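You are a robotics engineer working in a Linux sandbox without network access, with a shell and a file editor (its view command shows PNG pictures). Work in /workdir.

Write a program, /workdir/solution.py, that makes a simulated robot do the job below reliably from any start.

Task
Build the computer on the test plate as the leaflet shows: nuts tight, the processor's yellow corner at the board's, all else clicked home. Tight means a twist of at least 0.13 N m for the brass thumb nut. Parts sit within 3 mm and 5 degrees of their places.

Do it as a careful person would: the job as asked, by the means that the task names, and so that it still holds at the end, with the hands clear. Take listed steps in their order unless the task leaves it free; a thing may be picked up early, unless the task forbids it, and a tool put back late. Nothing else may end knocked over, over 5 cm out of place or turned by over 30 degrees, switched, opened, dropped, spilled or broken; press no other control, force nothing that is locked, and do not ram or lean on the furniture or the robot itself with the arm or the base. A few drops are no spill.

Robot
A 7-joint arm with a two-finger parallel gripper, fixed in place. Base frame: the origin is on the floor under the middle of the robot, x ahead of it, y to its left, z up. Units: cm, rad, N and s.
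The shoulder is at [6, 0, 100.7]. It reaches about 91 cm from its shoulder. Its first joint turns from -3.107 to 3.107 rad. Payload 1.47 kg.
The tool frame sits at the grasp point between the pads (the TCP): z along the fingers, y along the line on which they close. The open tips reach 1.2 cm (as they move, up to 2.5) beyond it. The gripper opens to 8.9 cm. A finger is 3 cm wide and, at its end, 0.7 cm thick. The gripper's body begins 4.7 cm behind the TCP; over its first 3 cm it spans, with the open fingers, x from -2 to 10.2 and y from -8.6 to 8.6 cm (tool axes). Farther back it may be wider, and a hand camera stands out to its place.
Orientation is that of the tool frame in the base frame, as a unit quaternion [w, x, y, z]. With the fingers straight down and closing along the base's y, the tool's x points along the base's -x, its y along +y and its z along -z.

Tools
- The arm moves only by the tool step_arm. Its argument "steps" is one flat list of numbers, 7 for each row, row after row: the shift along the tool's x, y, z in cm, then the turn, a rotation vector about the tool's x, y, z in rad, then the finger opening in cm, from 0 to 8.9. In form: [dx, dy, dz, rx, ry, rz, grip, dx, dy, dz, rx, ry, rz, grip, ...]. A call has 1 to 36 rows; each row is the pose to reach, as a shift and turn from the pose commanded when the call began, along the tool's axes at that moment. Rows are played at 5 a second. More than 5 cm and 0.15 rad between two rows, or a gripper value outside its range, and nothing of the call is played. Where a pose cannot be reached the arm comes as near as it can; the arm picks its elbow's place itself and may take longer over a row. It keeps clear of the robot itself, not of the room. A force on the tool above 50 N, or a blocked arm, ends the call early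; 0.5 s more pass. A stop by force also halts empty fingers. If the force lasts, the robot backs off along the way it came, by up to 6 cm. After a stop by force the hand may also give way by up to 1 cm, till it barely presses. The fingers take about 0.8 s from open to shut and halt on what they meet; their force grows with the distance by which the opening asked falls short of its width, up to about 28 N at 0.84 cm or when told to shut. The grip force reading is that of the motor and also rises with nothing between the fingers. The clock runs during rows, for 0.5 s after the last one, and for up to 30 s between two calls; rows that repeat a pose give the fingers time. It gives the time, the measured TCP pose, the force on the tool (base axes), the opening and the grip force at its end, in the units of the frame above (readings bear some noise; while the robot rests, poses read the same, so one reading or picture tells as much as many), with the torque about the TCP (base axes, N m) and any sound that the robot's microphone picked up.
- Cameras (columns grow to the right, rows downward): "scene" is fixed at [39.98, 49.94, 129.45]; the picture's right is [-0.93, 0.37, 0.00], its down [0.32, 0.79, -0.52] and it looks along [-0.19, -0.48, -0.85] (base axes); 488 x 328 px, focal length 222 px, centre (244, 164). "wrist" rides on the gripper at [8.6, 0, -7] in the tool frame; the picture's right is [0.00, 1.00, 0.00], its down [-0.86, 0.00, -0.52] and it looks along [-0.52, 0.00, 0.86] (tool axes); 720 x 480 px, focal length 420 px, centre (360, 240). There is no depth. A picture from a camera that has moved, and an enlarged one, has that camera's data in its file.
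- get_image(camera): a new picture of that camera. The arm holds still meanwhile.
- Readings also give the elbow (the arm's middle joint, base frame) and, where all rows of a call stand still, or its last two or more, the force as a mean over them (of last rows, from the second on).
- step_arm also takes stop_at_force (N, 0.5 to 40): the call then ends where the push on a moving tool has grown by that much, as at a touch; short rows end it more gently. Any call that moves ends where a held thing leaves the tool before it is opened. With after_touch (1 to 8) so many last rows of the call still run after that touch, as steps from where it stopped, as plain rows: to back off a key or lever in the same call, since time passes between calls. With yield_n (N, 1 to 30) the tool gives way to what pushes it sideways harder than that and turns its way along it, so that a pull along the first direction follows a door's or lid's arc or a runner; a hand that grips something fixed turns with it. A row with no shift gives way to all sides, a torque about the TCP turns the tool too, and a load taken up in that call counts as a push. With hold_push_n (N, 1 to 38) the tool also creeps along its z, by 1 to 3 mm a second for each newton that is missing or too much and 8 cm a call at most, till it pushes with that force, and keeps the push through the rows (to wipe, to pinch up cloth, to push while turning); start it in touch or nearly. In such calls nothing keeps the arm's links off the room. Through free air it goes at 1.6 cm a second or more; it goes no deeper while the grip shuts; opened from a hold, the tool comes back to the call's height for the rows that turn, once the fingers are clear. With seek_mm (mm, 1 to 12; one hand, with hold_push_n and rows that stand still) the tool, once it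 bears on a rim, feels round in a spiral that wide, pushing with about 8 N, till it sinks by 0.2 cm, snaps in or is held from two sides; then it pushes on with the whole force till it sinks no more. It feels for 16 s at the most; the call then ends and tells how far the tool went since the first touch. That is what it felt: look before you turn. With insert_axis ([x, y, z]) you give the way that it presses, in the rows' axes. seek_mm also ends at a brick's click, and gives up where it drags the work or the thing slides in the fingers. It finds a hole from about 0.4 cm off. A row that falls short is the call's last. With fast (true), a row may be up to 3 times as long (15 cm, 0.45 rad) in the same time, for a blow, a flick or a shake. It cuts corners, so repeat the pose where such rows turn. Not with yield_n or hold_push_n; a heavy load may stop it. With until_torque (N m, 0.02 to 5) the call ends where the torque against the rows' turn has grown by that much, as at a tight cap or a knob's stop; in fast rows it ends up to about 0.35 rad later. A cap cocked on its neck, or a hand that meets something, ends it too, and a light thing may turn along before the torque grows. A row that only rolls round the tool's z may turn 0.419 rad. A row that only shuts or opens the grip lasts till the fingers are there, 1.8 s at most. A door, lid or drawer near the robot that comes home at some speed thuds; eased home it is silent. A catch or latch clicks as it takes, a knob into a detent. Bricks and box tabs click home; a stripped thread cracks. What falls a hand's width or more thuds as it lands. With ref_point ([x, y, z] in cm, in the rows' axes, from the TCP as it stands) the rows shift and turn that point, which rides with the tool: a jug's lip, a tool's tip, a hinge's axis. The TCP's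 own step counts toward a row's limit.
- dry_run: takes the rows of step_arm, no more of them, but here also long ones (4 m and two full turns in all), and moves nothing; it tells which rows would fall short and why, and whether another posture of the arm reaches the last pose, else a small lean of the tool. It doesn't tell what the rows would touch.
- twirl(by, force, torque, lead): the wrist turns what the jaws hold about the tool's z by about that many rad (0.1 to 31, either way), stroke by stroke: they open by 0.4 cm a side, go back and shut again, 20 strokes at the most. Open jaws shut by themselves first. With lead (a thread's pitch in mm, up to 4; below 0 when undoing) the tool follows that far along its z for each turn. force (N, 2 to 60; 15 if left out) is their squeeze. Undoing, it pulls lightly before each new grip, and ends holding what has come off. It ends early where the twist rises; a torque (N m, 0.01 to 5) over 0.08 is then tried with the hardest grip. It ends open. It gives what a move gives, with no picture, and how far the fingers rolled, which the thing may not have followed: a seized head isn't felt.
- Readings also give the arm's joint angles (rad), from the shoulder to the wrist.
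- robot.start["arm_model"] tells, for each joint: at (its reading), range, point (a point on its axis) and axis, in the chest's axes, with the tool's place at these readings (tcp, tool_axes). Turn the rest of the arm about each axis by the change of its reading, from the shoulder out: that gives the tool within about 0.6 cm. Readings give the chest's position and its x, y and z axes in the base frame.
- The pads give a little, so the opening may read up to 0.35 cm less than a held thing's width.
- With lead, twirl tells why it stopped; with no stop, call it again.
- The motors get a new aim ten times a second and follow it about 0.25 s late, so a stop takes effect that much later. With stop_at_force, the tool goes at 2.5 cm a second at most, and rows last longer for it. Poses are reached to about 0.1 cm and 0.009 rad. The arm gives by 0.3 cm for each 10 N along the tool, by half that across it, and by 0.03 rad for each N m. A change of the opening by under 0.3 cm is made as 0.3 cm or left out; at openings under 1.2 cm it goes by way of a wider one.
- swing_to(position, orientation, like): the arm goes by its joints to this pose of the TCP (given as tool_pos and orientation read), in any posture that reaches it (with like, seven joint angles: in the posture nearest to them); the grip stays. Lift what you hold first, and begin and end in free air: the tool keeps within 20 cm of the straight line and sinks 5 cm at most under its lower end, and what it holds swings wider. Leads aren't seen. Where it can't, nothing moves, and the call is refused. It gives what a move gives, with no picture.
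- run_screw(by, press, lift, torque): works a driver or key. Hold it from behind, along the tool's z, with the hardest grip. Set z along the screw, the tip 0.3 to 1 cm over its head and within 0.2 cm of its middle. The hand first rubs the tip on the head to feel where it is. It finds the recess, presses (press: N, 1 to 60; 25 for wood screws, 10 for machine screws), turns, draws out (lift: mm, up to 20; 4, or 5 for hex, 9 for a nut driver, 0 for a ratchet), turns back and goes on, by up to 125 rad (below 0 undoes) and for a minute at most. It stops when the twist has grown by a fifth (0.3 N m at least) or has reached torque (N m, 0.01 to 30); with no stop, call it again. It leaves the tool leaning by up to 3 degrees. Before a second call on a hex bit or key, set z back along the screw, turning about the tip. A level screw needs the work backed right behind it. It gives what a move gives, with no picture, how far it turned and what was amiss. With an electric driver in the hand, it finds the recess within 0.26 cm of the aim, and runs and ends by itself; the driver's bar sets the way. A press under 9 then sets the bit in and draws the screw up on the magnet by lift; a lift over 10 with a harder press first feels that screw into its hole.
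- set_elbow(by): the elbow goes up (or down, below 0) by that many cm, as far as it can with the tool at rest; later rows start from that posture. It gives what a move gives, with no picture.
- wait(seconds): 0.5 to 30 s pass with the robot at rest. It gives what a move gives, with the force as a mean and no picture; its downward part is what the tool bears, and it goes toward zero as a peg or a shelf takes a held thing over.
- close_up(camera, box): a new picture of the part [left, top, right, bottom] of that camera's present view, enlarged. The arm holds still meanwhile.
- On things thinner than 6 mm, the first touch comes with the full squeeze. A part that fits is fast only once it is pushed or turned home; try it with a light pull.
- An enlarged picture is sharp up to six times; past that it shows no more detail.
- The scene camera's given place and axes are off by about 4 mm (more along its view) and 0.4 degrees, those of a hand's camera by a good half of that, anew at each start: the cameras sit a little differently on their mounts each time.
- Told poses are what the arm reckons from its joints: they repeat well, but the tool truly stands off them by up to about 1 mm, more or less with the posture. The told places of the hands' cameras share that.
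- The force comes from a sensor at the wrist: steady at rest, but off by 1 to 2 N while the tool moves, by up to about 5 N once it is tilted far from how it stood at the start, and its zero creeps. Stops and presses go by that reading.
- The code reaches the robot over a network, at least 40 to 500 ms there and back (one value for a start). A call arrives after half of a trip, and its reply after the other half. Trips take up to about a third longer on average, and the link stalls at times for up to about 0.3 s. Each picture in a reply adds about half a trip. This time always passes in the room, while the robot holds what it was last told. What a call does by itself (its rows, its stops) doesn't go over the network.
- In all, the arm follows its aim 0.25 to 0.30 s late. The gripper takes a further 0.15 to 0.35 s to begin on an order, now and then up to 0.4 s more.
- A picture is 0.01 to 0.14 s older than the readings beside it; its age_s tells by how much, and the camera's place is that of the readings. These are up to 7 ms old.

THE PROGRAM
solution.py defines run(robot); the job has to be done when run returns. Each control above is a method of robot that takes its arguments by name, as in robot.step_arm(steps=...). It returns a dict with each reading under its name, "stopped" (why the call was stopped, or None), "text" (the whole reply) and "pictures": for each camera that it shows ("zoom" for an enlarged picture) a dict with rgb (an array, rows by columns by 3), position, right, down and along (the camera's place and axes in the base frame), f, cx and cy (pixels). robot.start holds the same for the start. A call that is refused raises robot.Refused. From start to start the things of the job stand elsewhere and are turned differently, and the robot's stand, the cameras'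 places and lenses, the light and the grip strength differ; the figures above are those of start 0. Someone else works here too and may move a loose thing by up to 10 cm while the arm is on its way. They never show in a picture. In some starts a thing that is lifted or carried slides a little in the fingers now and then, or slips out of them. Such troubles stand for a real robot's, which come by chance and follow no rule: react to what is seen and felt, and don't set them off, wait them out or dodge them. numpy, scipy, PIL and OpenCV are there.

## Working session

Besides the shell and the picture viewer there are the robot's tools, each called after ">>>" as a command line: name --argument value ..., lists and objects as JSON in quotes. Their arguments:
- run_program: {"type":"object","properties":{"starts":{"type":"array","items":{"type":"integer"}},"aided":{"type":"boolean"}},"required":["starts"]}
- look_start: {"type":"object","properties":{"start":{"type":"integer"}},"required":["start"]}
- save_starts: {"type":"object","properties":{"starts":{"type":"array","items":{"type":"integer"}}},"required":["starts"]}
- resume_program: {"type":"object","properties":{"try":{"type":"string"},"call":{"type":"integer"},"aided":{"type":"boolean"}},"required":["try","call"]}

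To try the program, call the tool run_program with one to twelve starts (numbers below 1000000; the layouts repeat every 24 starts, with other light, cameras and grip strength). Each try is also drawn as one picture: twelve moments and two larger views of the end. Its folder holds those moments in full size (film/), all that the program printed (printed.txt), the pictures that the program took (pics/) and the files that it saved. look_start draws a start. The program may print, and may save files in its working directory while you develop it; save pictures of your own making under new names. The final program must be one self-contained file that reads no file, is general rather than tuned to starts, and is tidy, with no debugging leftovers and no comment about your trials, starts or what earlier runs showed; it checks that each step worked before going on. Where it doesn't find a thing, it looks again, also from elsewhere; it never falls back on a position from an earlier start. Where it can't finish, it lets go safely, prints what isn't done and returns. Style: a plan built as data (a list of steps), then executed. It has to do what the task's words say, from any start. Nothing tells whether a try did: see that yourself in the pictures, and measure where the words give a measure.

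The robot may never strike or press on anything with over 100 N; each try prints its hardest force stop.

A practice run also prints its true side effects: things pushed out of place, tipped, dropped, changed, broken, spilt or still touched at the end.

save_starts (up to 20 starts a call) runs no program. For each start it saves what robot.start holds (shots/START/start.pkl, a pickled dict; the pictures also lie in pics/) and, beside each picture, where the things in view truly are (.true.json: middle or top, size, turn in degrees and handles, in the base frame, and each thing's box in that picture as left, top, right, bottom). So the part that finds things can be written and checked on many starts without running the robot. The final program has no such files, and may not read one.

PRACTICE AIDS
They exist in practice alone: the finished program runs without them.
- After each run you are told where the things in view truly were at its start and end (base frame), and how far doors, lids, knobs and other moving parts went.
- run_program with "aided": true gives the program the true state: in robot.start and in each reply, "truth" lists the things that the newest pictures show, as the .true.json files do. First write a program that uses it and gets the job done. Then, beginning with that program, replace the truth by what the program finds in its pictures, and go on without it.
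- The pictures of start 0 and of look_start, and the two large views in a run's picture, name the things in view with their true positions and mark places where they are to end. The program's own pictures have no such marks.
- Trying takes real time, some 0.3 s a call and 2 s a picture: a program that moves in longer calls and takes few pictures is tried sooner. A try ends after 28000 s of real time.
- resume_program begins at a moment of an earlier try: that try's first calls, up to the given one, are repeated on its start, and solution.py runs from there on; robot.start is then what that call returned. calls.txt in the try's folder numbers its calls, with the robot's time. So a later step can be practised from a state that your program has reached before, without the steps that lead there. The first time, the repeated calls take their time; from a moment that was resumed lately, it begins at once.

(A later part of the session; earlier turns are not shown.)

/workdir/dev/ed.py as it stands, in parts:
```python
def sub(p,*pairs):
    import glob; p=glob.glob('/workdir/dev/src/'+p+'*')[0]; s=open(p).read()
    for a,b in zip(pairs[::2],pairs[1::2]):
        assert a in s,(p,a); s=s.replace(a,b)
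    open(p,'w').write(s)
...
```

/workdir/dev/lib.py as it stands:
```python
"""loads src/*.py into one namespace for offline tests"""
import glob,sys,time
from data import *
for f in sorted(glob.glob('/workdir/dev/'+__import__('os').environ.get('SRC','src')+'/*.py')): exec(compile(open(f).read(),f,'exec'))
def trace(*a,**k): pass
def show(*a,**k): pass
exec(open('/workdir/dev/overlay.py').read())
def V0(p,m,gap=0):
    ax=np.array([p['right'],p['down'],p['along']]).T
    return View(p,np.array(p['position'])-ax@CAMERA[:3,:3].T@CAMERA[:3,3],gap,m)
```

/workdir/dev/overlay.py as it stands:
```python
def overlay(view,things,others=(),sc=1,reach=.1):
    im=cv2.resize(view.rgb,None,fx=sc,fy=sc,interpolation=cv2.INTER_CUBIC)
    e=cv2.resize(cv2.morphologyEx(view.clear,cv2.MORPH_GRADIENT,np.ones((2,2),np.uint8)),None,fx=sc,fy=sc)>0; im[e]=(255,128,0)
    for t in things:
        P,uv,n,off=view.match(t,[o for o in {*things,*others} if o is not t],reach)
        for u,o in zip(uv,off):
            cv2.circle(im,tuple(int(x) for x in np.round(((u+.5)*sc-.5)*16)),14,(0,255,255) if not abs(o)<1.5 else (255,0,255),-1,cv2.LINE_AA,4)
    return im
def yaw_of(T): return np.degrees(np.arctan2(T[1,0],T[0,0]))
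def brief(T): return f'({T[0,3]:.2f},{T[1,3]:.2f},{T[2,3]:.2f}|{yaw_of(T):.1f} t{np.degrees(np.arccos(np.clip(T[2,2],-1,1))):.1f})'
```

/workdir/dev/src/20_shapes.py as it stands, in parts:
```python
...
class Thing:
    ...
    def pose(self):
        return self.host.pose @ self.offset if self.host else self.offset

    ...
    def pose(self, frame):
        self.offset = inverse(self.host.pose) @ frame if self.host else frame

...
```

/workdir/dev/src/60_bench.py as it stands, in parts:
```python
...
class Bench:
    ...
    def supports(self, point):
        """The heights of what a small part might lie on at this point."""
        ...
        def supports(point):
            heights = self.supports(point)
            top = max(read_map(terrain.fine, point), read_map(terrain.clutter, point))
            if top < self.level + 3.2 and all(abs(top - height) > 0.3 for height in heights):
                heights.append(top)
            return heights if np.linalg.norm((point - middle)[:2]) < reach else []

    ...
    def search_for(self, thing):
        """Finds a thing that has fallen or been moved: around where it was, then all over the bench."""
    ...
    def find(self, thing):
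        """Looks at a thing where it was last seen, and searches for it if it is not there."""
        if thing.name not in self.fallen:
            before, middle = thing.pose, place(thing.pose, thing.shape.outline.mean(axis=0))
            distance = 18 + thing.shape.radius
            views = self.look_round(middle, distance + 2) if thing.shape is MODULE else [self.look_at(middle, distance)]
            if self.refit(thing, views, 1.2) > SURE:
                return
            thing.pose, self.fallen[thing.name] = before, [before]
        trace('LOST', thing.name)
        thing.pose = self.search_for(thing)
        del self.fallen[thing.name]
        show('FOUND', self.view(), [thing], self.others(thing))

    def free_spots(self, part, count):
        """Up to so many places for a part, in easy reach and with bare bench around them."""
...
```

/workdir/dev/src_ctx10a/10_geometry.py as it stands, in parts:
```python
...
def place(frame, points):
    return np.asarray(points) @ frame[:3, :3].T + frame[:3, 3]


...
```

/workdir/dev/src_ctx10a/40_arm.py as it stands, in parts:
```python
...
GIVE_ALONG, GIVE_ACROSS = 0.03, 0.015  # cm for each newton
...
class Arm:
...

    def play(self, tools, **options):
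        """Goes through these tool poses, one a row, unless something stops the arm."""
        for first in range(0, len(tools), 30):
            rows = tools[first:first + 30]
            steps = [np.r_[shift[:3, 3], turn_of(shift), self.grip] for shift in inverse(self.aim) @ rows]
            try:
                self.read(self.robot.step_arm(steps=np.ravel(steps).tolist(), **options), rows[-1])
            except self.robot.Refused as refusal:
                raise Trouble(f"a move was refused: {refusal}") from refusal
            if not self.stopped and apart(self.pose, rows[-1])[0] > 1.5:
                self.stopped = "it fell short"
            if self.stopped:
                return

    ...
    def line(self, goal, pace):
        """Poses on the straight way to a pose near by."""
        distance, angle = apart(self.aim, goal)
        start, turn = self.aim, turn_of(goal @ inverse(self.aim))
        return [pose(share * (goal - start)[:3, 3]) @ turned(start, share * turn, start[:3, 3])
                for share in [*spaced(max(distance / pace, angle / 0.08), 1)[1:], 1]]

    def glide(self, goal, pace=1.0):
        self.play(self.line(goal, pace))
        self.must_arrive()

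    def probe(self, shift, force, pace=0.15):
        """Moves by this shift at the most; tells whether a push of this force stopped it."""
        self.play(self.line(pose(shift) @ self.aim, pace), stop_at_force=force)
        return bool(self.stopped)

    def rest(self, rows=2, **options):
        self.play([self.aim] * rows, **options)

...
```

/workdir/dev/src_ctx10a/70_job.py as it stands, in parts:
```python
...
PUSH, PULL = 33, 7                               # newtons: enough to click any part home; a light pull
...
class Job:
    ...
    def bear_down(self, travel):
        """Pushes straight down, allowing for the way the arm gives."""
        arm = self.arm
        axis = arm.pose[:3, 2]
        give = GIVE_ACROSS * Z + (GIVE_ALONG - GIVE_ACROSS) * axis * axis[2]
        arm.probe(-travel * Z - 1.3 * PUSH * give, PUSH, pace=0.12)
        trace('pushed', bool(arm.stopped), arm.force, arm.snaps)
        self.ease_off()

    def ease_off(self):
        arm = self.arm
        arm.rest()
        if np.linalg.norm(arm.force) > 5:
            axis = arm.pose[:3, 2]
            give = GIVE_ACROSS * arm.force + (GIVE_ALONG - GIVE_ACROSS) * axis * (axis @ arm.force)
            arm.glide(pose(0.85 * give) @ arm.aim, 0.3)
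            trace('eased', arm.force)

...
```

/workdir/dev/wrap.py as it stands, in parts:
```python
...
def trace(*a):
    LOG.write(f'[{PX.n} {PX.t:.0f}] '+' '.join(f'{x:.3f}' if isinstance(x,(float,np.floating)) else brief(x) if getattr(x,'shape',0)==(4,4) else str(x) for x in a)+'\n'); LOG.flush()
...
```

```bash
cd /workdir/dev; cat src/50_planning.py; cat build.py; cat tr.sh; cat x_upset.py; cat xa.py
```

```text
# ------------------------------------------------------------------ planning

MAP_ORIGIN, MAP_CELLS, MAP_SCALE = np.array([-10, -100]), (2000, 1300), 10
TILTS = np.radians([0, 4, 8, 12, 16, 20, 25, 30, 35, 40, 45, 50, 55, 60, -5, -10, -20, -30, -35, -40])
POLAR_SCALE, SWING = (1, 55, 1, 20, 20, 12), 10  # cm for each polar unit; the length from which the arm swings
HANDLING = 5      # the cost of putting a part down once more to grasp it anew
SCOOP = 0.62      # how far a toppled card or memory module is tipped up to be grasped by its faces
SLOT_PLAY = 0.09  # how far the card may lean in its slot, where the arm would not reach it upright

# The tool's pose in the part's frame, the part's width there with its slack, the opening to come with,
# how far down the part the fingers reach, and a cost.
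Grasp = namedtuple("Grasp", "frame width slack opened depth cost")
# A pose in which a part may be let go, its cost, and the cost from there on where no plain move follows.
Stop = namedtuple("Stop", "pose cost onward", defaults=[0, np.inf])
# A grasp, the part's poses before and after, whether that is its goal, how it leans on going in,
# and how far it can be turned there.
Move = namedtuple("Move", "grasp source target final lean stroke")


def cells(points):
    """Columns and rows of these points in the maps of the bench."""
    return np.clip(np.rint((points[..., :2] - MAP_ORIGIN) * MAP_SCALE), 0, np.subtract(MAP_CELLS[::-1], 1)).astype(np.int32)


def read_map(layer, points):
    index = cells(np.asarray(points))
    return layer[index[..., 1], index[..., 0]]


def widened(layer, margin):
    size = 2 * round(margin * MAP_SCALE) + 1
    return cv2.dilate(layer, cv2.getStructuringElement(cv2.MORPH_ELLIPSE, (size, size)))


def skin(low, high, spacing):
    """A grid of points over the faces of a block."""
    shares = np.array(list(product(*(spaced(length, spacing) for length in np.subtract(high, low)))))
    return low + shares[(shares % 1 == 0).any(axis=1)] * np.subtract(high, low)


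@lru_cache(None)
def hand_points(gap, opened):
    """Points on the fingertips, and on the rest of the hand, in the tool's frame."""
    blocks = finger_blocks(gap, opened)
    body = [((-2, -8.6, -7.7), (2, 8.6, -4.7)), ((2, -5, -10), (10.2, 5, -4.7)), ((-4.5, -4.5, -20), (4.5, 4.5, -9))]
    return (np.vstack([skin(*block, 0.3 if k < 2 else 0.7) for k, block in enumerate(blocks[:4])]),
            np.vstack([skin(*block, 1.3 if k < 6 else 3) for k, block in enumerate(blocks[4:] + body)]))


def lowest_point(tool, gap):
    """The middle of the fingertips' lowest edge or face, from the TCP, in the base's axes."""
    side = -np.sign(tool[2, 0]) * min(1, abs(tool[2, 0]) / 0.15)
    point = tool[:3, :3] @ (PAD * side, 0, tip_reach(gap))
    return point - Z * PAD * abs(tool[2, 0]) * (1 - abs(side))


class Terrain:
    """How high things stand on the bench: those of the job, and whatever else is there."""

    def __init__(self, things, level, clutter):
        known = np.full(MAP_CELLS, level, np.float32)
        solids = [place(thing.pose, solid) for thing in things for solid in thing.shape.solids]
        for solid in sorted(solids, key=lambda points: points[:, 2].max()):
            cv2.fillConvexPoly(known, cv2.convexHull(cells(solid)), float(solid[:, 2].max()))
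        self.fine, self.fat, self.clutter = widened(known, 0.1), widened(known, 0.6), level + clutter
        self.level, self.cruise = level, np.maximum(np.maximum(self.fat, level + 2), widened(self.clutter, 0.6))
        self.wide = cv2.dilate(self.cruise, np.ones((4 * MAP_SCALE, 4 * MAP_SCALE), np.uint8))

    @staticmethod
    def clearance(layer, tools, points):
        moved = points @ tools[:, :3, :3].transpose(0, 2, 1) + tools[:, None, :3, 3]
        return (moved[..., 2] - read_map(layer, moved)).min(axis=1)

    def cost(self, tools, gap, opened):
        """How awkward and how cramped these poses are, as ends of a move straight down."""
        cost = np.maximum(strain(tools), strain(pose(2 * Z) @ tools))
        usable = np.isfinite(cost)
        tips, body = hand_points(gap, opened)
        tools = tools[usable]
        tight, roomy, body_room = (self.clearance(layer, tools, points) for layer, points in
                                   [(self.fine, tips), (self.fat, tips), (self.fat, body)])
        unknown = np.minimum(self.clearance(self.clutter, tools, tips), self.clearance(self.clutter, tools, body) - 1.5)
        cost[usable] += np.where((tight < -0.03) | (body_room < 0.2), np.inf,
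                                 20 * np.clip(0.1 - roomy, 0, 0.1) + 2 * np.maximum(1.5 - body_room, 0) ** 2
                                 + 5 * np.maximum(-0.03 - unknown, 0))
        return cost

    def best(self, tools, gap, preference=0):
        """The least costly of these tool poses."""
        cost = self.cost(np.array(tools), gap, gap) + preference
        if not np.isfinite(cost.min()):
            raise Trouble("there is no way to bring the hand there")
        return tools[cost.argmin()]

    def route(self, start, goal, points, least, swung, laden):
        """A way between two polar poses for these points of the hand: up and in, across, out and down.

        A laden hand would rather go round tall things than over them."""
        options = []
        for height, radius, upright in product((0, 7, 8.5, 10, 12, 15, 19, 24, 30), (np.inf, 66, 58, 50, 46, 42, 36), (1, 0.4, 0)):
            def leaving(end):
                top = max(end[2], self.level + max(height, least))
                return [end, np.r_[end[:2], end[2] + upright * (top - end[2]), end[3:]],
                        np.r_[min(end[0], radius), end[1], top, 0 if swung else end[3], end[4:]]]

            stations = np.array(leaving(start) + leaving(goal)[::-1])
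            options.append((stations, np.linalg.norm(np.diff(stations, axis=0) * POLAR_SCALE, axis=1)))
        best = (np.inf, None)
        for stations, lengths in sorted(options, key=lambda option: option[1].sum()):
            if lengths.sum() >= best[0]:
                break
            legs = [a + spaced(length + 0.01, 1.5)[:, None] * (b - a) for a, b, length in zip(stations, stations[1:], lengths)]
            across = swing_path(stations[2:4], spaced(lengths[2] + 0.01, 1.5)) if swung else legs[2]
            way, cost = [np.vstack(legs[:2]), across, np.vstack(legs[3:])], lengths.sum()
            for rows, layer in zip(way, (self.cruise, self.wide if swung else self.cruise, self.cruise)):
                tools = from_polar(rows)
                cost += (3 * (np.maximum(2.5 - self.clearance(layer, tools, points), 0) ** 2).sum()
                         + 100 * np.maximum(stretch(tools) - REACH + 0.2, 0).sum() + 20 * np.isinf(strain(tools)).sum()
                         + 8 * laden * (read_map(self.wide, tools[:, :3, 3]) > self.level + 3.6).sum())
            best = min(best, (cost, way), key=lambda option: option[0])
        return best[1]


@lru_cache(None)
def grasps_of(shape):
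    """Every way to pinch one of the shape's holds from above, with the fingers tilted or not."""
    pad = np.array([(x, 0, -z) for x in np.linspace(-PAD, PAD, 30) for z in np.linspace(0, 2, 21)])
    cores, grasps = np.array(shape.cores), []
    approaches = [(hold, up) for hold in shape.holds for up in hold.sides]
    for (hold, up), side, tilt, lift in product(approaches, (1, -1), TILTS, (0, 0.15, 0.4)):
        closing, block = side * np.eye(3)[hold.axis], corners(hold.low, hold.high)
        top, width = (block @ up).max(), np.ptp(block @ closing)
        depth = min(np.ptp(block @ up), 2) - lift
        if closing @ up or depth < 0.25 or (lift > 0.2 and depth < 0.7):
            continue
        forward = np.cross(up, closing)
        frame = pose(axes=np.array([forward, closing, -up]).T) @ spin(Y * tilt)
        points = place(frame, pad + Z * tip_reach(width))
        lowest = (points @ up).min()
        contact = points[points @ up <= lowest + depth].mean(axis=0)
        for shift in hold.shifts:
            offset = block.mean(axis=0) + shift * forward - contact
            grasp = pose(offset + up * (top - depth - lowest - offset @ up)) @ frame
            opened = width + min(width + 0.2, 1)
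            fingers = place(grasp, hand_points(width + 0.05, opened)[0])[:, None, None]
            if not (np.sign(fingers - cores).sum(axis=2) == 0).all(axis=-1).any():
                cost = hold.cost + 3 * lift / depth + 0.3 * abs(shift) + (depth < 0.5) * min(15 * abs(tilt), 1)
                grasps.append(Grasp(grasp, width, hold.slack, opened, depth, cost))
    return grasps


def grasp_costs(shape, frames, terrain):
    """The cost of each of the shape's grasps (columns) with the part at each of these poses (rows)."""
    return np.transpose([terrain.cost(np.array(frames) @ grasp.frame, grasp.width, grasp.opened) + grasp.cost / 2
                         for grasp in grasps_of(shape)])


def is_toppled(part):
    return part.shape in (MEMORY, CARD) and abs(part.pose[2, 2]) < 0.3


def tipped_up(shape, frame):
    """A flat part's pose with its upper edge lifted by a finger: turned about that edge, and raised a little."""
    points, along = place(frame, shape.outline), frame[:3, 2]
    edge = frame[:3, 3] + shape.holds[0].high[2] * along
    return pose(0.3 * Z) @ turned(frame, SCOOP * np.cross(along, Z), np.r_[edge[:2], points[:, 2].min()])


def strokes(table):
    """From the costs of grasps all round a nut: the cost and the angle of the best clockwise stroke from each."""
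    worst = np.maximum.accumulate([np.roll(table, steps, axis=0) for steps in range(ROUND - 3)])
    costs = worst[1:] + 24 / np.arange(1, len(worst))[:, None, None]
    return costs.min(axis=0), (costs.argmin(axis=0) + 1) * 2 * np.pi / ROUND


def plan_move(part, goal, stops, terrain, failed):
    """The first move of the cheapest way to bring a part to its goal, by way of stops if need be.

    Tool poses like those from which moves have failed are shunned."""
    frames = np.array([part.shape.variants(frame) for frame in [part.pose, goal, *(stop.pose for stop in stops)]])
    eased = np.concatenate([frames[:1], pose(0.15 * Z) @ frames[1:]])
    leans = np.array([spin(Y * angle) for angle in ((0, SLOT_PLAY, -SLOT_PLAY) if part.shape is CARD else (0,))])
    lean = leans[(grasp_costs(part.shape, eased[1, 0] @ leans, terrain).min(axis=1) + 100 * abs(leans[:, 0, 2])).argmin()]
    eased[1] = eased[1] @ lean
    table = grasp_costs(part.shape, eased.reshape(-1, 4, 4), terrain).reshape(*frames.shape[:2], -1)
    grasps = np.array([grasp.frame for grasp in grasps_of(part.shape)])
    if is_toppled(part):
        scooping = grasp_costs(part.shape, [tipped_up(part.shape, part.pose)], terrain)
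        table[0] = np.where(abs(grasps[:, 2, 1]) < 0.5, scooping, table[0])
    table[1] += 14 * (1 - grasps[:, 2, 2] ** 2)
    table[2:] += np.reshape([stop.cost for stop in stops], (-1, 1, 1))
    for tool in failed:
        misses = inverse(tool) @ frames[0, :, None] @ grasps
        table[0] += 7 * ((np.trace(misses, axis1=2, axis2=3) > 3.9) & (np.linalg.norm(misses[..., :3, 3], axis=2) < 1.5))
    angles = np.zeros(table.shape)
    if part.shape is NUT:
        table[1], angles[1] = strokes(np.where(grasps[:, 2, 2] < -np.cos(0.6), table[1], np.inf))
    costs = table.min(axis=1)
    moves = (costs[:, None] + costs).min(axis=2) + HANDLING
    ahead = np.array([np.inf, 0, *(stop.onward for stop in stops)])
    for _ in range(3):
        ahead = np.minimum(ahead, (moves + ahead).min(axis=1))
    there = 1 + (moves[0] + ahead)[1:].argmin()
    if not np.isfinite(moves[0, there] + ahead[there]):
        raise Trouble(f"there is no way to bring the {part.name} to its place")
    choice = (costs[0] + costs[there]).argmin()
    trace('plan', part.name, 'to', there - 1, 'cost', costs[0, choice], costs[there, choice], 'ahead', ahead[there], 'direct', moves[0, 1] - HANDLING)
    source, target = table[[0, there], :, choice].argmin(axis=1)
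    return Move(grasps_of(part.shape)[choice], frames[0, source], frames[there, target], there == 1, lean,
                angles[there, target, choice])
"""build.py final | dev [extra.py] [resume=RUN:CALL]"""
import sys,glob,re
src=''.join(open(f).read() for f in sorted(glob.glob('/workdir/dev/src/*.py')))
if sys.argv[1]=='final':
    out=''.join(l for l in src.splitlines(True) if not re.match(r'\s*(trace|show|keep)\(',l))
else:
    out=src+open('/workdir/dev/overlay.py').read()+'CALL0=0\n'+open('/workdir/dev/wrap.py').read()
    for a in sys.argv[2:]:
        if a.startswith('resume='):
            run,call=a[7:].split(':'); d=f'/workdir/runs/{run}'
            out+=f'CALL0={call}\nSTATE="{d}/state{int(call):04d}.pkl"\ndef main(robot):\n    job=Job(robot); job.carry_out(restore(job,STATE))\n'
        else: out+=open('/workdir/dev/'+a).read()
compile(out,'s','exec'); open('/workdir/solution.py','w').write(out); print(len(out.splitlines()),'lines')
for d in /workdir/runs/$1_*; do echo "== $(basename $d)"; grep -E "TROUBLE|GAVE|END|Error|FOUND|thud|crack|blocked" $d/log.txt | sed 's/   see //; s/the arm was stopped on its way/STOP/; s/; the commanded.*//; s/true-est=//' | cut -c1-125 ; done
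def upset(job,name,up,height,spot=0,yaws=range(12)):
    """dev only: lets a part go in a tipped pose"""
    arm,bench=job.arm,job.bench; part=bench.things[name]; job.failed=[]
    bench.find(part); sp=bench.free_spots(part,2)[spot] if isinstance(spot,int) else np.r_[spot,bench.level]
    goal=pose((0,0,300))
    stops=[Stop(pose(sp+h*Z)@at(yaw=y*np.pi/6)@part.shape.resting(unit(np.array(up,float))),h,0) for y in yaws for h in height]
    for k in range(3):
        job.move=plan_move(part,goal,stops+[s for s in job.stops(part,goal) if s.onward==np.inf],bench.terrain(part),[])
        job.take(part); job.set_down(part,job.move.target)
        if abs(job.move.target[2,2])<.9: break
        bench.find(part)
    trace('UPSET',name,job.move.target)
    V=bench.look_round(sp+.5*Z,20)
    for i,v in enumerate(V): show('upset%d'%i,v,[]); 
    print(name,[ (t['centre'],t.get('tilt')) for t in PX.seen if np.linalg.norm(np.array(t['centre'])-sp)<7])
def main(robot):
    job=Job(robot); pending=restore(job,STATE)
    for step in pending[:COUNT]:
        if step.part in UPSET: upset(job,step.part,*UPSET[step.part])
        if step.part in ONLY_UPSET: continue
        try: job.attempt(step)
        except Trouble as t: print('GAVE UP',step.part,t); trace('GAVE UP',t); break
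        keep(job,pending[pending.index(step)+1:])
ONLY_UPSET=()
COUNT=1
UPSET={'graphics card':((1,0,.9),(.5,1.5,2.5))}
```

```bash
cd /workdir/dev; cp -r src src_ctx11a; cat ed.py; cat > /tmp/e1.py <<'EOF'
import sys; sys.path.insert(0,'/workdir/dev')
from ed import *
sub('70','''        """Pushes straight down, allowing for the way the arm gives."""
        arm = self.arm
        axis = arm.pose[:3, 2]
        give = GIVE_ACROSS * Z + (GIVE_ALONG - GIVE_ACROSS) * axis * axis[2]
        arm.probe(-travel * Z - 1.3 * PUSH * give, PUSH, pace=0.12)
        trace('pushed', bool(arm.stopped), arm.force, arm.snaps)
        self.ease_off()

    def ease_off(self):
        arm = self.arm
        arm.rest()
        if np.linalg.norm(arm.force) > 5:
            axis = arm.pose[:3, 2]
            give = GIVE_ACROSS * arm.force + (GIVE_ALONG - GIVE_ACROSS) * axis * (axis @ arm.force)
            arm.glide(pose(0.85 * give) @ arm.aim, 0.3)
''','''        """Pushes straight down, further by as much as the arm gives, and comes back by that much."""
        arm, give = self.arm, self.arm.give(1.3 * PUSH * Z)
        down = arm.line(pose(-travel * Z - give) @ arm.aim, 0.12)
        arm.play(down + [pose(share * give) @ down[-1] for share in (0, 0.25, 0.5, 0.75, 1)], stop_at_force=PUSH)
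        trace('pushed', arm.stopped, arm.force, arm.snaps)
        self.ease_off()

    def ease_off(self):
        arm = self.arm
        arm.rest()
        if np.linalg.norm(arm.force) > 5:
            arm.glide(pose(0.85 * arm.give(arm.force)) @ arm.aim, 0.3)
''')
sub('40','''    def play(self, tools, **options):
''','''    def give(self, force):
        """How far the tool yields to a force."""
        axis = self.pose[:3, 2]
        return GIVE_ACROSS * force + (GIVE_ALONG - GIVE_ACROSS) * axis * (axis @ force)

    def play(self, tools, **options):
''')
EOF
python3 /tmp/e1.py; cat > xa.py <<'EOF'
COUNT=3
UPSET={'coin cell':((1,0,-.27),(1.5,2.6,3.5),1)}
EOF
python3 build.py dev resume=037_start15:436 x_upset.py xa.py; ls /workdir/runs | tail -5; cat /workdir/runs/037_start15/mycalls.txt | sed -n 430,438p | cut -c1-200
```

```text
def sub(p,*pairs):
    import glob; p=glob.glob('/workdir/dev/src/'+p+'*')[0]; s=open(p).read()
    for a,b in zip(pairs[::2],pairs[1::2]):
        assert a in s,(p,a); s=s.replace(a,b)
    open(p,'w').write(s)
def between(p,a,b,new):
    import glob; p=glob.glob('/workdir/dev/src/'+p+'*')[0]; s=open(p).read()
    i=s.index(a); j=s.index(b,i) if b else len(s); open(p,'w').write(s[:i]+new+s[j:])
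1992 lines
046_start15
047_start15
048_start15
049_start15
050_start15
482 954.5 step_arm n=4 {} p=[32.76, 18.87, 82.53] F=[-0.4, 0.0, 0.1] T=[-0.01, -0.04, -0.01] g=6.56/0.0 q=[ 0.55 -0.22  0.07  2.73  0.02  0.62  0.13] []
483 955.4 step_arm n=1 {} p=[32.73, 18.85, 82.55] F=[-0.34, 0.1, 0.03] T=[-0.01, -0.03, -0.01] g=6.56/0.2 q=[ 0.56 -0.22  0.07  2.73  0.02  0.62  0.13] []
485 957.2 step_arm n=3 {} p=[32.95, 18.98, 79.59] F=[0.0, 0.0, 0.7] T=[-0.02, -0.01, -0.01] g=6.56/0.0 q=[ 0.55 -0.11  0.07  2.75  0.01  0.51  0.14] []
486 958.1 step_arm n=1 {} p=[32.95, 18.97, 79.59] F=[0.09, -0.01, 0.59] T=[0.0, 0.01, -0.01] g=6.56/0.0 q=[ 0.55 -0.12  0.07  2.75  0.01  0.51  0.14] []
487 960.4 step_arm n=8 {'stop_at_force': 4} p=[33.0, 18.95, 77.57] F=[0.0, 0.0, 0.8] T=[-0.01, 0.01, -0.01] g=6.56/0.0 q=[ 0.55 -0.04  0.07  2.75  0.    0.43  0.14] []
488 962.0 step_arm n=2 {} p=[33.0, 18.96, 77.59] F=[-0.35, -0.17, 0.71] T=[0.08, -0.07, -0.01] g=5.61/27.7 q=[ 0.55 -0.04  0.07  2.75  0.    0.43  0.14] []
489 963.9 step_arm n=6 {'stop_at_force': 7} p=[32.95, 18.92, 78.87] F=[-0.5, 0.0, -1.0] T=[-0.01, -0.06, -0.01] g=5.61/27.8 q=[ 0.55 -0.09  0.07  2.75  0.01  0.48  0.14] []
490 966.4 step_arm n=6 {} p=[32.92, 18.92, 86.06] F=[-0.2, -0.1, -1.0] T=[0.01, -0.02, -0.01] g=5.61/27.5 q=[ 0.55 -0.31  0.07  2.69  0.03  0.76  0.12] []
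491 967.8 swing_to n=0 {} p=[39.04, 26.02, 86.0] F=[-0.4, 0.3, -0.5] T=[-0.05, -0.06, 0.0] g=5.61/27.3 q=[ 0.6  -0.    0.07  2.38  0.    0.76  0.65] []
```

>>> resume_program --try "037_start15" --call 436 --aided true

```text
start 15: the program ran to its end; ended at 1065 s after 103 calls; force stops 0; side effects: none; picture: runs/051_start15/film.png
truly, at the start (base frame, cm): test plate middle [54.6, 40.3, 75.5], turned -90.0 degrees; motherboard middle [53.4, 71.6, 78.1], turned -111.0 degrees; processor middle [48.0, 6.4, 76.0], turned -92.0 degrees; brass thumb nut middle [39.6, 36.0, 75.0], turned -151.0 degrees; coin cell middle [54.0, 6.2, 76.0], turned -92.0 degrees; heat sink middle [32.8, 18.8, 75.5], turned -64.0 degrees; processor fan middle [35.1, 5.4, 74.7], turned -78.0 degrees; red memory module middle [47.7, 17.4, 76.4], turned -92.0 degrees; red memory module middle [51.7, 17.3, 76.4], turned -92.0 degrees; yellow power module middle [75.4, 25.8, 74.6], turned -21.0 degrees; purple licence dongle middle [59.7, 6.0, 76.9], turned -92.0 degrees; blue graphics card middle [59.6, 17.0, 77.7], turned 178.0 degrees; parts holder middle [53.8, 14.0, 75.3], turned -92.0 degrees; sensor pack middle [50.5, -4.7, 75.1], turned -88.0 degrees; fuse pack middle [43.8, -4.7, 74.9], turned -94.0 degrees; bulb pack middle [57.2, -4.7, 75.0], turned -92.0 degrees
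truly, at the end (base frame, cm): test plate middle [54.6, 40.2, 75.5], turned -90.0 degrees; motherboard middle [54.5, 40.2, 77.6], turned -90.0 degrees; processor middle [56.5, 39.7, 76.7], turned -90.0 degrees; brass thumb nut middle [46.0, 49.7, 77.2], turned -18.0 degrees; coin cell middle [35.1, 48.1, 74.2], turned 112.0 degrees; heat sink middle [32.8, 18.8, 75.5], turned -64.0 degrees; processor fan middle [35.1, 5.4, 74.7], turned -78.0 degrees; board rest middle [53.4, 71.6, 75.2], turned -111.0 degrees; parts holder middle [53.8, 14.0, 75.3], turned -92.0 degrees; leaflet middle [80.9, 53.4, 87.3], turned -82.0 degrees
truly, parts that move: spares box inner wall turns from 90 (shut) to 0 (open) degrees: 0 at the start, 0 to 0 on the way, 0 at the end
coin cell [([35.1, 48.1, 74.2], 180)]
GAVE UP coin cell there is no way to bring the coin cell to its place
end 1056.0
```

```bash
cd /workdir/dev; cut -c1-220 /workdir/runs/051_start15/log.txt | tail -40; grep -n "CELL" src/*.py; cat t_flip2.py
```

```text
[440 895] refit coin cell 0.957
[440 895]    see refit coin cell (53.96,6.15,75.81|-91.9 t0.1)  true-est=[0.04 0.05 0.03] yaw=-92.0 tilt=0
[440 895] plan coin cell to 3 cost 6.931 29.421 ahead 0.000 direct inf
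[446 906] feel 0.016
[451 914] refit coin cell 0.974
[451 914]    see refit coin cell (53.95,6.19,75.83|-167.1 t0.0)  true-est=[0.05 0.01 0.01] yaw=-92.0 tilt=0
[455 920] grip 1.970 2.000 [ 0.01 -0.03  0.06] [-0.35 -0.54  0.2 ]
[456 922] lift False [-0.3  0.1  0.2]
[464 945] UPSET coin cell (36.00,48.00,78.56|-180.0 t105.1)
[482 974] refit coin cell 0.000
[482 974]    see refit coin cell (35.97,48.03,78.56|-180.0 t105.1)  true-est=[-0.71  0.07 -4.32] yaw=112.0 tilt=180
[482 974] LOST coin cell
[506 1008] scrutinised [(0.9, '(35.13,48.16,73.85|-0.0 t0.0)'), (0.9, '(35.13,48.16,73.85|0.0 t0.0)'), (0.9, '(35.13,48.16,74.17|0.0 t180.0)')]
[506 1008] print [2.26]
[506 1008]    see found  (35.13,48.16,74.17|-0.0 t180.0) 
[507 1008]    see FOUND coin cell (35.13,48.16,74.17|-0.0 t180.0)  true-est=[-0.03 -0.06  0.19] yaw=112.0 tilt=180
[507 1008] TROUBLE coin cell there is no way to bring the coin cell to its place
[508 1008]    see trouble coin cell (35.13,48.16,74.17|-0.0 t180.0)  true-est=[-0.03 -0.06  0.19] yaw=112.0 tilt=180
[513 1022] refit motherboard 0.869
[513 1022]    see refit motherboard (54.46,40.16,76.31|-89.5 t0.2)  true-est=[ 0.03  0.03 -0.12] yaw=-90.0 tilt=0
[513 1022] LOST coin cell
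[537 1056] scrutinised [(0.95, '(35.11,48.14,74.20|0.0 t180.0)'), (0.91, '(35.11,48.14,73.90|0.0 t0.0)'), (0.91, '(35.11,48.14,74.22|0.0 t180.0)')]
[537 1056]    see found  (35.11,48.14,74.20|0.0 t180.0) 
[538 1056]    see FOUND coin cell (35.11,48.14,74.20|0.0 t180.0)  true-est=[-0.01 -0.04  0.16] yaw=112.0 tilt=180
[538 1056] TROUBLE coin cell there is no way to bring the coin cell to its place
[539 1056]    see trouble coin cell (35.11,48.14,74.20|0.0 t180.0)  true-est=[-0.01 -0.04  0.16] yaw=112.0 tilt=180
[539 1056] GAVE UP there is no way to bring the coin cell to its place
[539 1056] END cpu 31.079 pics 23 MB 359
src/20_shapes.py:284:PROCESSOR, CELL, SINK, FAN = processor_shape(), cell_shape(), sink_shape(), fan_shape()
src/20_shapes.py:290:    CELL: (print_shape(DARK, [(0.65, 0.09), (0.09, 0.65)], 4), at(z=0.32), np.pi, 0.17, X),
src/20_shapes.py:297:    "coin cell": (CELL, at(7.8, 0.5, 1)),
src/50_planning.py:4:MAP_ORIGIN, MAP_CELLS, MAP_SCALE = np.array([-10, -100]), (2000, 1300), 10
src/50_planning.py:23:    return np.clip(np.rint((points[..., :2] - MAP_ORIGIN) * MAP_SCALE), 0, np.subtract(MAP_CELLS[::-1], 1)).astype(np.int32)
src/50_planning.py:62:        known = np.full(MAP_CELLS, level, np.float32)
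src/60_bench.py:20:        self.clutter = np.zeros(MAP_CELLS, np.float32)  # the height of what is not part of the job
src/60_bench.py:21:        self.ground = np.ones(MAP_CELLS, bool)          # where a small part could lie
src/60_bench.py:128:        plate, size = self.things["test plate"], MAP_CELLS[::-1]
src/60_bench.py:133:        bare, shown, pale, open_to_view = np.zeros((4, *MAP_CELLS), bool)
src/70_job.py:122:            up = unit(X + Z * (0.27 if shape in (CELL, PROCESSOR) else -0.4))
from dropcrop import *
import lib
P=[]
def tr(*a):
    if a[0]=='plan': P[:]=[round(float(x),1) for x in a[2:] if isinstance(x,(float,np.floating))]
lib.trace=tr
for r in sorted(glob.glob('/workdir/runs/03[167]_*'))[int(sys.argv[2])::2]:
  for name,up in eval(sys.argv[1]):
    k=[s.part for s in PLAN].index(name)
    try: S=state(r,k)
    except IndexError: continue
    b=bench_of(S); b.ground=np.unpackbits(S['ground']).reshape(MAP_CELLS)>0
    job=Job.__new__(Job); job.bench=b
    part=b.things[name]; step=PLAN[k]; goal=b.things[step.host].pose@step.seat
    xy=b.free_spots(part,2)[0][:2]
    part.pose=at(*xy,b.level,1)@part.shape.resting(up); print(r[-11:],name[:6],up[up!=0],end=': '); t0=time.time()
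    for k in range(4):
        try: m=plan_move(part,goal,job.stops(part,goal),b.terrain(part),[])
        except Trouble as t: print('NO WAY',end=''); break
        print(P[:2],end=' '); part.pose=m.target
        if m.final or .1<abs(m.target[2,2])<.9:
            print(to_polar(m.source@m.grasp.frame).round(1)[[0,3,4,5]],to_polar(m.target@m.grasp.frame).round(1)[[0,3,4,5]],'low %.1f'%(place(m.target,part.shape.outline)[:,2].min()-b.level),end=''); break
    print(' %.0fs'%(time.time()-t0),flush=True)
```

```bash
cd /workdir/dev; grep -h "mount" /workdir/runs/037_start15/log.txt; cat src/30_vision.py
```

```text
[57 103] mount [-0.24 -0.02 -0.23] [-2.44  2.02  0.39] level 74.010

# ------------------------------------------------------------------ the hand

PAD = 1.45  # half the width of a finger
CAMERA = pose((8.53, 0, -7.03), np.array([[0, 1, 0], [-0.8558, 0, -0.5173], [-0.5173, 0, 0.8558]]).T)


def tip_reach(gap):
    """How far beyond the TCP the fingertips are at this opening."""
    return np.interp(gap, [0, 1.2, 2, 3, 4, 5.5, 7, 8.9], [2.42, 2.51, 2.51, 2.47, 2.38, 2.18, 1.83, 1.19])


def finger_blocks(gap, opened=None):
    """The blocks that the fingers fill, or sweep between two openings, in the tool's frame."""
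    tip, outer = tip_reach(gap), (opened or gap) / 2
    sections = [(PAD, 0.73, 0, 1.85), (PAD, 1.3, 1.85, 3.9), (1.1, 2.2, 3.9, 5.5), (1.1, 3.6, 5.5, 7.2)]
    return [((-half, side * gap / 2, tip - end), (half, side * (outer + thickness), tip - start))
            for half, thickness, start, end in sections for side in (-1, 1)]


# ------------------------------------------------------------------ vision

# How firmly a pose is known before a fit: cm along, then rad about, three axes.
LYING = (2, 2, 0.02, 0.002, 0.002, 0.3)
LEANING = (2, 2, 0.4, 0.15, 0.15, 0.3)
FREE_HEIGHT = (2, 2, 3, 0.002, 0.002, 0.3)


class View:
    """One wrist picture. All views share the error of the camera's mount."""

    def __init__(self, picture, tcp, gap, mount):
        axes = Rotation.from_matrix(np.transpose([picture["right"], picture["down"], picture["along"]])).as_matrix()
        self.tool = pose(tcp, axes @ CAMERA[:3, :3].T)
        self.told, self.mount = self.tool @ CAMERA, mount
        self.f, self.middle = picture["f"], np.array([picture["cx"], picture["cy"]]) - 0.5
        self.rgb, self.layers = picture["rgb"], {}
        self.smooth = np.float16(cv2.GaussianBlur(self.rgb.astype(np.float32), (0, 0), 0.7))
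        self.clear = np.pad(np.ones(np.subtract(self.rgb.shape[:2], 8), np.uint8), 4)
        for block in finger_blocks(gap):
            outline = cv2.convexHull(self.project(place(self.tool, corners(*block)))[0].astype(np.int32))
            cv2.fillConvexPoly(self.clear, outline, 0)
            cv2.polylines(self.clear, [outline], True, 0, 8)

    @property
    def camera(self):
        return self.told @ self.mount

    def project(self, points):
        local = place(inverse(self.camera), points)
        depth = np.maximum(local[..., 2], 0.5)
        return self.f * local[..., :2] / depth[..., None] + self.middle, depth

    def on_level(self, pixel, level):
        camera = self.camera
        ray = camera[:3, :3] @ np.r_[(pixel - self.middle) / self.f, 1]
        return camera[:3, 3] + ray * (level - camera[2, 3]) / min(ray[2], -0.05)

    def index(self, pixels):
        """Row and column of the nearest pixels; the picture's border is never clear."""
        rounded = np.clip(np.rint(pixels), 0, np.subtract(self.clear.shape[::-1], 1)).astype(int)
        return rounded[..., 1], rounded[..., 0]

    def shows(self, thing):
        return self.clear[self.index(self.project(place(thing.pose, thing.shape.outline))[0])].any()

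    def channels(self, blur=0.7):
        """The channels that cues refer to, blurred by so many pixels; much blurred ones at half the size."""
        if blur not in self.layers:
            stride = 1 + (blur > 2)
            red, green, blue = cv2.split(cv2.GaussianBlur(self.rgb.astype(np.float32), (0, 0), blur)[::stride, ::stride])
            total = red + green + blue + 30
            hues = [2 * (red - green) / total, 2 * (2 * green - red - blue) / total,
                    1.5 * (red + green - 2 * blue) / total]
            self.layers[blur] = np.float16(cv2.merge([0.45 * np.log(total), *hues, -np.hypot(hues[1], hues[2])]))
        return self.layers[blur]

    def values(self, pixels, blur):
        """The channels at these pixels, blurred by about so much, and whether the pixels are in the clear."""
        layer = self.channels(0.7 * 2 ** max(0, round(np.log2(blur / 0.7))))
        (rows, columns), stride = self.index(pixels), round(len(self.clear) / len(layer))
        return np.float32(layer[rows // stride, columns // stride]), self.clear[rows, columns]

    def outline(self, shape, frame, others=(), limit=None):
        """The shape's outline from here: points, pixels, inward normals in the picture, cues."""
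        eye = self.camera[:3, 3]
        edges = shape.edges
        sight = place(inverse(frame), eye) - edges[:, :3]
        first, second = ((edges[:, k:k + 3] * unit(sight)).sum(1) for k in (6, 9))
        keep = np.where(edges[:, 9:12].any(axis=1), (first > 0) != (second > 0), first > 0.35)
        edges, sight = edges[keep], sight[keep]
        if limit and len(edges) > limit:
            chosen = np.linspace(0, len(edges) - 1, limit).astype(int)
            edges, sight = edges[chosen], sight[chosen]
        across = unit(np.cross(edges[:, 3:6], sight))
        across *= np.sign((across * edges[:, 12:15]).sum(1, keepdims=True))
        points = place(frame, edges[:, :3] + edges[:, 20:] * (edges[:, 12:15] - across))
        pixels = self.project(points)[0]
        along = unit(self.project(points + 0.01 * edges[:, 3:6] @ frame[:3, :3].T)[0] - pixels)
        normals = along[:, ::-1] * (1, -1)
        inner = self.project(points + 0.01 * across @ frame[:3, :3].T)[0] - pixels
        normals *= np.sign((inner * normals).sum(1, keepdims=True))
        seen = ~hidden(points, eye, shape.cores, frame)
        for other in others:
            seen[seen] = ~hidden(points[seen], eye, other.shape.hulls, other.pose)
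        return points[seen], pixels[seen], normals[seen], edges[seen, 15:20]

    def match(self, thing, others, reach):
        """Looks for each outline point's edge within reach: first by its cue, then finely by colour."""
        outline = self.outline(thing.shape, thing.pose, others)
        points, pixels, normals, cues = (column[self.clear[self.index(outline[1])] > 0] for column in outline)
        if len(points) == 0:
            return points, pixels, normals, np.zeros(0)
        span = max(3, int(reach * self.f / np.median(self.project(points)[1])))
        steps = np.arange(-span - 4, span + 5)
        probes = [(pixels + aside * normals[:, ::-1] * (1, -1))[:, None] + steps[:, None] * normals[:, None]
                  for aside in (-1.5, 0, 1.5)]
        cue_slopes, colour_slopes = (np.gradient(np.mean([sampled(layer, probe) for probe in probes], axis=0), axis=1)
                                     for layer in (self.channels(), self.smooth))
        slopes = np.einsum("nsc,nc->ns", cue_slopes, cues)
        best = 4 + (slopes * np.exp(-0.5 * (steps / span) ** 2))[:, 4:-4].argmax(axis=1)
        each = np.arange(len(best))
        found = (slopes[each, best] > 0.018) & (abs(steps[best]) < span)
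        around = colour_slopes[each[:, None], best[:, None] + np.arange(-3, 4)]
        slopes = np.einsum("nsc,nc->ns", around, around[:, 2:5].sum(axis=1))
        top = 1 + slopes[:, 1:-1].argmax(axis=1)
        before, peak, after = (slopes[each, top + k] for k in (-1, 0, 1))
        share = np.clip(0.5 * (before - after) / np.minimum(before - 2 * peak + after, -1e-9), -0.5, 0.5)
        return points, pixels, normals, np.where(found, steps[best] + top - 3 + share, np.nan)

    def blobs(self, mark, level):
        """Points at this height where the picture has a patch of about the mark's colour and size."""
        scale = self.f / (self.camera[2, 3] - level)
        shrink = max(1.0, mark.width * scale / 8)
        layer = np.float32(self.channels()) @ np.float32(mark.cue)
        layer = cv2.resize(np.where(self.clear, layer, np.percentile(layer, 25)), None, fx=1 / shrink, fy=1 / shrink,
                           interpolation=cv2.INTER_AREA)
        width = mark.width * scale / shrink
        contrast = cv2.GaussianBlur(layer, (0, 0), width / 6) - cv2.GaussianBlur(layer, (0, 0), width * 1.2)
        found = []
        for threshold in (0.4, 0.2, 0.1):
            patches = (contrast > threshold) & (layer > mark.least)
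            _, _, stats, centres = cv2.connectedComponentsWithStats(patches.astype(np.uint8))
            for area, centre in zip(stats[1:, 4] * (shrink / scale) ** 2, (centres[1:] + 0.5) * shrink - 0.5):
                point = self.on_level(centre, level)
                if (0.3 < area / mark.area < 2.5 and self.clear[self.index(centre)]
                        and all(np.linalg.norm(point - other) > mark.width / 3 for other in found)):
                    found.append(point)
        return found


def sampled(layer, pixels):
    """The layer's values between its pixels."""
    pixels = np.clip(pixels, 0, np.subtract(layer.shape[1::-1], 1.001))
    (x, y), (right, down) = np.moveaxis(pixels.astype(int), -1, 0), np.moveaxis(pixels % 1, -1, 0)[..., None]
    return ((layer[y, x] * (1 - right) + layer[y, x + 1] * right) * (1 - down)
            + (layer[y + 1, x] * (1 - right) + layer[y + 1, x + 1] * right) * down)


def hidden(points, eye, blocks, frame):
    """Which points these blocks, given by their limits in a frame, hide from the eye."""
    back = inverse(frame)
    local = place(back, points)[:, None, None]
    ray = place(back, eye) - local
    crossings = (np.array(blocks) - local) / np.where(abs(ray) < 1e-9, 1e-9, ray)
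    enter, leave = crossings.min(axis=2).max(axis=2), crossings.max(axis=2).min(axis=2)
    return ((leave > np.maximum(enter, 0.002)) & (enter < 1)).any(axis=1)


def contrast(shape, frame, views, step, shifts=np.zeros((1, 3))):
    """How much contrast an outline has, from -1 to 1, with the pose moved by each of the shifts."""
    pivot = place(frame, shape.mark.centre)
    total, count, most = 0, 0, 1
    for view in views:
        _, pixels, normals, cues = view.outline(shape, frame, limit=160)
        middle, depth = view.project(pivot)
        probe = max(1.5, 0.8 * step * view.f / depth)
        moved = pixels + (view.project(pivot + shifts)[0] - middle)[:, None]
        (inner, inner_seen), (outer, outer_seen) = (view.values(moved + side * probe * normals, probe / 2.5)
                                                    for side in (1, -1))
        seen = inner_seen & outer_seen
        total = total + (np.clip(np.einsum("snc,nc->sn", inner - outer, cues) / 0.25, -1, 1) * seen).sum(axis=1)
        count, most = count + seen.sum(axis=1), max(most, len(pixels))
    return total / np.maximum(count, 0.6 * most)


def search(shape, frame, views, step, turns, shifts):
    """Of all these turns and shifts of a pose, the one whose outline has the most contrast: (score, pose)."""
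    frames = [turned(frame, turn, place(frame, shape.mark.centre)) for turn in turns]
    scores = np.array([contrast(shape, trial, views, step, shifts) for trial in frames])
    turn, shift = np.unravel_index(scores.argmax(), scores.shape)
    return scores.max(), pose(shifts[shift]) @ frames[turn]


def sweep(shape, frame, views, span, swing, step):
    """Searches by sliding a pose on its level and turning it about the vertical."""
    line = np.arange(-round(span / step), round(span / step) + 1) * step
    if shape.symmetry > 1 and abs(frame[2, 2]) > 0.9:
        swing = 0 if shape.symmetry == ROUND else min(swing, np.pi / shape.symmetry)
    yaws = swing * (2 * spaced(2 * swing * shape.radius, step) - 1)
    return search(shape, frame, views, step, np.outer(yaws, Z), np.array(list(product(line, line, [0]))))


def tumble(shape, frame, views):
    """Searches by tipping a pose about each of its axes in turn while moving it every way."""
    halves, counts = np.ptp(shape.outline, axis=0) / 2, np.arange(-2, 3)
    levers = np.sqrt((halves ** 2).sum() - halves ** 2)
    for step, axis in product(coarse_step(shape) * np.array([1, 1, 0.7, 0.4]), np.argsort(levers)):
        turns = np.outer(counts * step / levers[axis], frame[:3, axis])
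        frame = search(shape, frame, views, step, turns, step * np.array(list(product(counts, repeat=3))))[1]
    return frame


def fit(things, views, doubts, reach, others=(), axes=np.eye(3), calibrate=False):
    """Refines the things' poses, and if asked the camera's mount, on the edges in the views.

    Gives for each thing the share of its outline in sight that lies on an edge."""
    size = 6 * len(things) + 6
    frame = np.kron(np.eye(2), axes)
    prior = np.zeros((size, size))
    for k, doubt in enumerate(doubts):
        prior[6 * k:6 * k + 6, 6 * k:6 * k + 6] = frame @ np.diag(np.power(doubt, -2.0)) @ frame.T
    prior[-6:, -6:] = np.diag((np.array([0.2, 0.2, 0.4, 0.004, 0.004, 0.004]) * (calibrate or 1e-5)) ** -2.0)
    moved = np.zeros(size)
    for reach in reach * np.array([1, 0.7, 0.5, 0.3, 0.2, 0.1]):
        rows, errors, weights, scales, shares = [], [], [], [], []
        for k, thing in enumerate(things):
            near = [other for other in {*things, *others} - {thing}
                    if np.linalg.norm(other.centre - thing.centre) < other.shape.radius + thing.shape.radius + 3]
            fitting, in_sight = 0, 0
            for view in views:
                points, pixels, normals, offsets = view.match(thing, near, reach)
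                in_sight += len(points)
                good = np.isfinite(offsets)
                points, pixels, normals, offsets = points[good], pixels[good], normals[good], offsets[good]
                camera, pixel_size = view.camera, view.project(points)[1] / view.f
                fitting += (abs(offsets) < np.maximum(1.2, 0.06 / pixel_size)).sum()
                local = np.c_[normals, -(normals * (pixels - view.middle)).sum(axis=1) / view.f]
                slope = local @ camera[:3, :3].T
                row = np.zeros((len(points), size))
                row[:, 6 * k:6 * k + 6] = np.c_[slope, np.cross(points - thing.centre, slope)]
                row[:, -6:] = -np.c_[local, np.cross(place(inverse(camera), points), local)]
                noise = np.maximum(0.025, 0.6 * pixel_size)
                rows.append(row)
                errors.append(offsets * pixel_size)
                weights.append(min(1, 20 / max(len(points), 1)) / noise ** 2)
                scales.append(np.maximum(noise * 1.3, reach / 2))
            shares.append(fitting / max(in_sight, 12))
        rows, errors, weights, scales = map(np.concatenate, (rows, errors, weights, scales))
        step = np.zeros(size)
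        for _ in range(4):
            robust = weights / (1 + ((errors - rows @ step) / scales) ** 2) ** 2
            step = np.linalg.solve(rows.T @ (rows * robust[:, None]) + prior, rows.T @ (errors * robust) - prior @ moved)
        moved += step
        frames = [pose(change[:3]) @ turned(thing.pose, change[3:], thing.centre)
                  for thing, change in zip(things, step.reshape(-1, 6))]
        for thing, frame in zip(things, frames):
            thing.pose = frame
        if calibrate:
            views[0].mount[:] = views[0].mount @ pose(step[-6:-3]) @ spin(step[-3:])
    return shares


def coarse_step(shape):
    return np.clip(shape.radius / 14, 0.2, 1.0)


def refine(thing, views, doubt, others):
    """Fits a thing that is nearly in place. Gives how well it fits, up to 1."""
    step = coarse_step(thing.shape)
    share = fit([thing], views, [doubt], max(step / 2, 0.2), others)[0]
    return (share + contrast(thing.shape, thing.pose, views, step / 2.5)[0]) / 2


def track(thing, views, span, swing, doubt=LYING, others=()):
    """Finds a thing near where it is thought to be. Gives how well it fits there."""
    step = coarse_step(thing.shape)
    frame = sweep(thing.shape, thing.pose, views, span, swing, step)[1]
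    thing.pose = sweep(thing.shape, frame, views, step, 1.5 * step / thing.shape.radius, step / 2.5)[1]
    return refine(thing, views, doubt, others)


def detect(shape, up, views, level, levels, others, doubt):
    """All places where the views may show this shape with this side up, as (quality, thing).

    levels(point) are the heights of what a thing there might lie on; level is a typical one."""
    step, rest, guesses = coarse_step(shape), shape.resting(up), []
    mark = shape.other_marks.get(tuple(up), shape.mark)
    centre = place(rest, mark.centre)
    for view in views:
        for blob in view.blobs(mark, level + centre[2]):
            for height in levels(blob):
                point = view.on_level(view.project(blob)[0], height + centre[2])
                guesses.append(sweep(shape, pose(point - centre) @ rest, [view], 4 * step, np.pi, step))
    found = []
    for score, frame in best_first(guesses):
        if score < 0.2 or len(found) == 16:
            break
        if not any(np.less(apart(frame, twin.pose), (0.6, 0.4)).all() for _, twin in found):
            thing = Thing("", shape, frame)
            found.append((track(thing, [view for view in views if view.shows(thing)], 2 * step, 0.1, doubt, others), thing))
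    return found


def best_first(hits):
    return sorted(hits, key=lambda hit: -hit[0])


def distinct(hits):
    """The best hit of each place."""
    kept = []
    for quality, thing in best_first(hits):
        if all(np.linalg.norm(thing.centre - other.centre) > thing.shape.mark.width for _, other in kept):
            kept.append((quality, thing))
    return kept


def is_new(thing, known):
    return all(other.shape is not thing.shape or np.linalg.norm(other.centre - thing.centre) > 1.5 for other in known)


def by_print(thing, views):
    """Of the two poses in which a lying part has the same outline, the one that its upper face bears out."""
    sign, where, swing, least, axis = PRINTS[thing.shape]
    frames = thing.pose, turned(thing.pose, thing.pose[:3, :3] @ axis * np.pi, thing.centre)
    face_down, face_up = sorted(frames, key=lambda frame: (frame @ where)[2, 2])
    trace('print', np.array([100 * sweep(sign, face_up @ where, views, 0.16, swing, 0.04)[0]]))
    return face_up if sweep(sign, face_up @ where, views, 0.16, swing, 0.04)[0] > least else face_down
```

```bash
cd /workdir/dev; cat > /tmp/e1.py <<'EOF'
import sys; sys.path.insert(0,'/workdir/dev')
from ed import *
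sub('60','''        thing.pose = self.search_for(thing)
        del self.fallen[thing.name]
''','''        thing.pose = self.search_for(thing)
        sunk = np.subtract([self.level, *self.supports(thing.centre)], place(thing.pose, thing.shape.outline)[:, 2].min())
        thing.pose = pose(sunk[sunk < 0.35].max(initial=0) * Z) @ thing.pose
        del self.fallen[thing.name]
''')
EOF
python3 /tmp/e1.py; python3 build.py dev resume=037_start15:436 x_upset.py xa.py
```

```text
1994 lines
```

>>> resume_program --try "037_start15" --call 436 --aided true

```text
start 15: the program ran to its end; ended at 1163 s after 168 calls; force stops 0; side effects: none; picture: runs/052_start15/film.png
truly, at the start (base frame, cm): test plate middle [54.6, 40.3, 75.5], turned -90.0 degrees; motherboard middle [53.4, 71.6, 78.1], turned -111.0 degrees; processor middle [48.0, 6.4, 76.0], turned -92.0 degrees; brass thumb nut middle [39.6, 36.0, 75.0], turned -151.0 degrees; coin cell middle [54.0, 6.2, 76.0], turned -92.0 degrees; heat sink middle [32.8, 18.8, 75.5], turned -64.0 degrees; processor fan middle [35.1, 5.4, 74.7], turned -78.0 degrees; red memory module middle [47.7, 17.4, 76.4], turned -92.0 degrees; red memory module middle [51.7, 17.3, 76.4], turned -92.0 degrees; yellow power module middle [75.4, 25.8, 74.6], turned -21.0 degrees; purple licence dongle middle [59.7, 6.0, 76.9], turned -92.0 degrees; blue graphics card middle [59.6, 17.0, 77.7], turned 178.0 degrees; parts holder middle [53.8, 14.0, 75.3], turned -92.0 degrees; sensor pack middle [50.5, -4.7, 75.1], turned -88.0 degrees; fuse pack middle [43.8, -4.7, 74.9], turned -94.0 degrees; bulb pack middle [57.2, -4.7, 75.0], turned -92.0 degrees
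truly, at the end (base frame, cm): test plate middle [54.6, 40.2, 75.5], turned -90.0 degrees; motherboard middle [54.5, 40.2, 77.6], turned -90.0 degrees; brass thumb nut middle [63.0, 49.8, 77.2], turned -87.0 degrees; brass thumb nut middle [46.0, 49.7, 77.2], turned -18.0 degrees; brass thumb nut middle [63.1, 30.8, 77.2], turned -23.0 degrees; coin cell middle [53.2, 34.2, 76.8], turned 61.0 degrees; heat sink middle [56.5, 39.7, 78.5], turned -90.0 degrees; processor fan middle [56.5, 39.7, 80.4], turned -90.0 degrees; red memory module middle [47.7, 17.4, 76.4], turned -92.0 degrees; red memory module middle [51.7, 17.3, 76.4], turned -92.0 degrees; blue graphics card middle [59.6, 17.0, 77.7], turned 178.0 degrees; leaflet middle [80.9, 53.4, 87.3], turned -82.0 degrees; parts holder middle [53.8, 14.0, 75.3], turned -92.0 degrees; board rest middle [53.4, 71.6, 75.2], turned -111.0 degrees
truly, parts that move: spares box inner wall turns from 90 (shut) to 0 (open) degrees: 0 at the start, 0 to 0 on the way, 0 at the end; spares box right front ear turns from 90 (shut) to 0 (open) degrees: -0 at the start, -0 to -0 on the way, -0 at the end; spares box front wall turns from 90 (shut) to 0 (open) degrees: -0 at the start, -0 to -0 on the way, -0 at the end
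coin cell [([31.7, 47.8, 74.2], 0)]
end 1162.4
```

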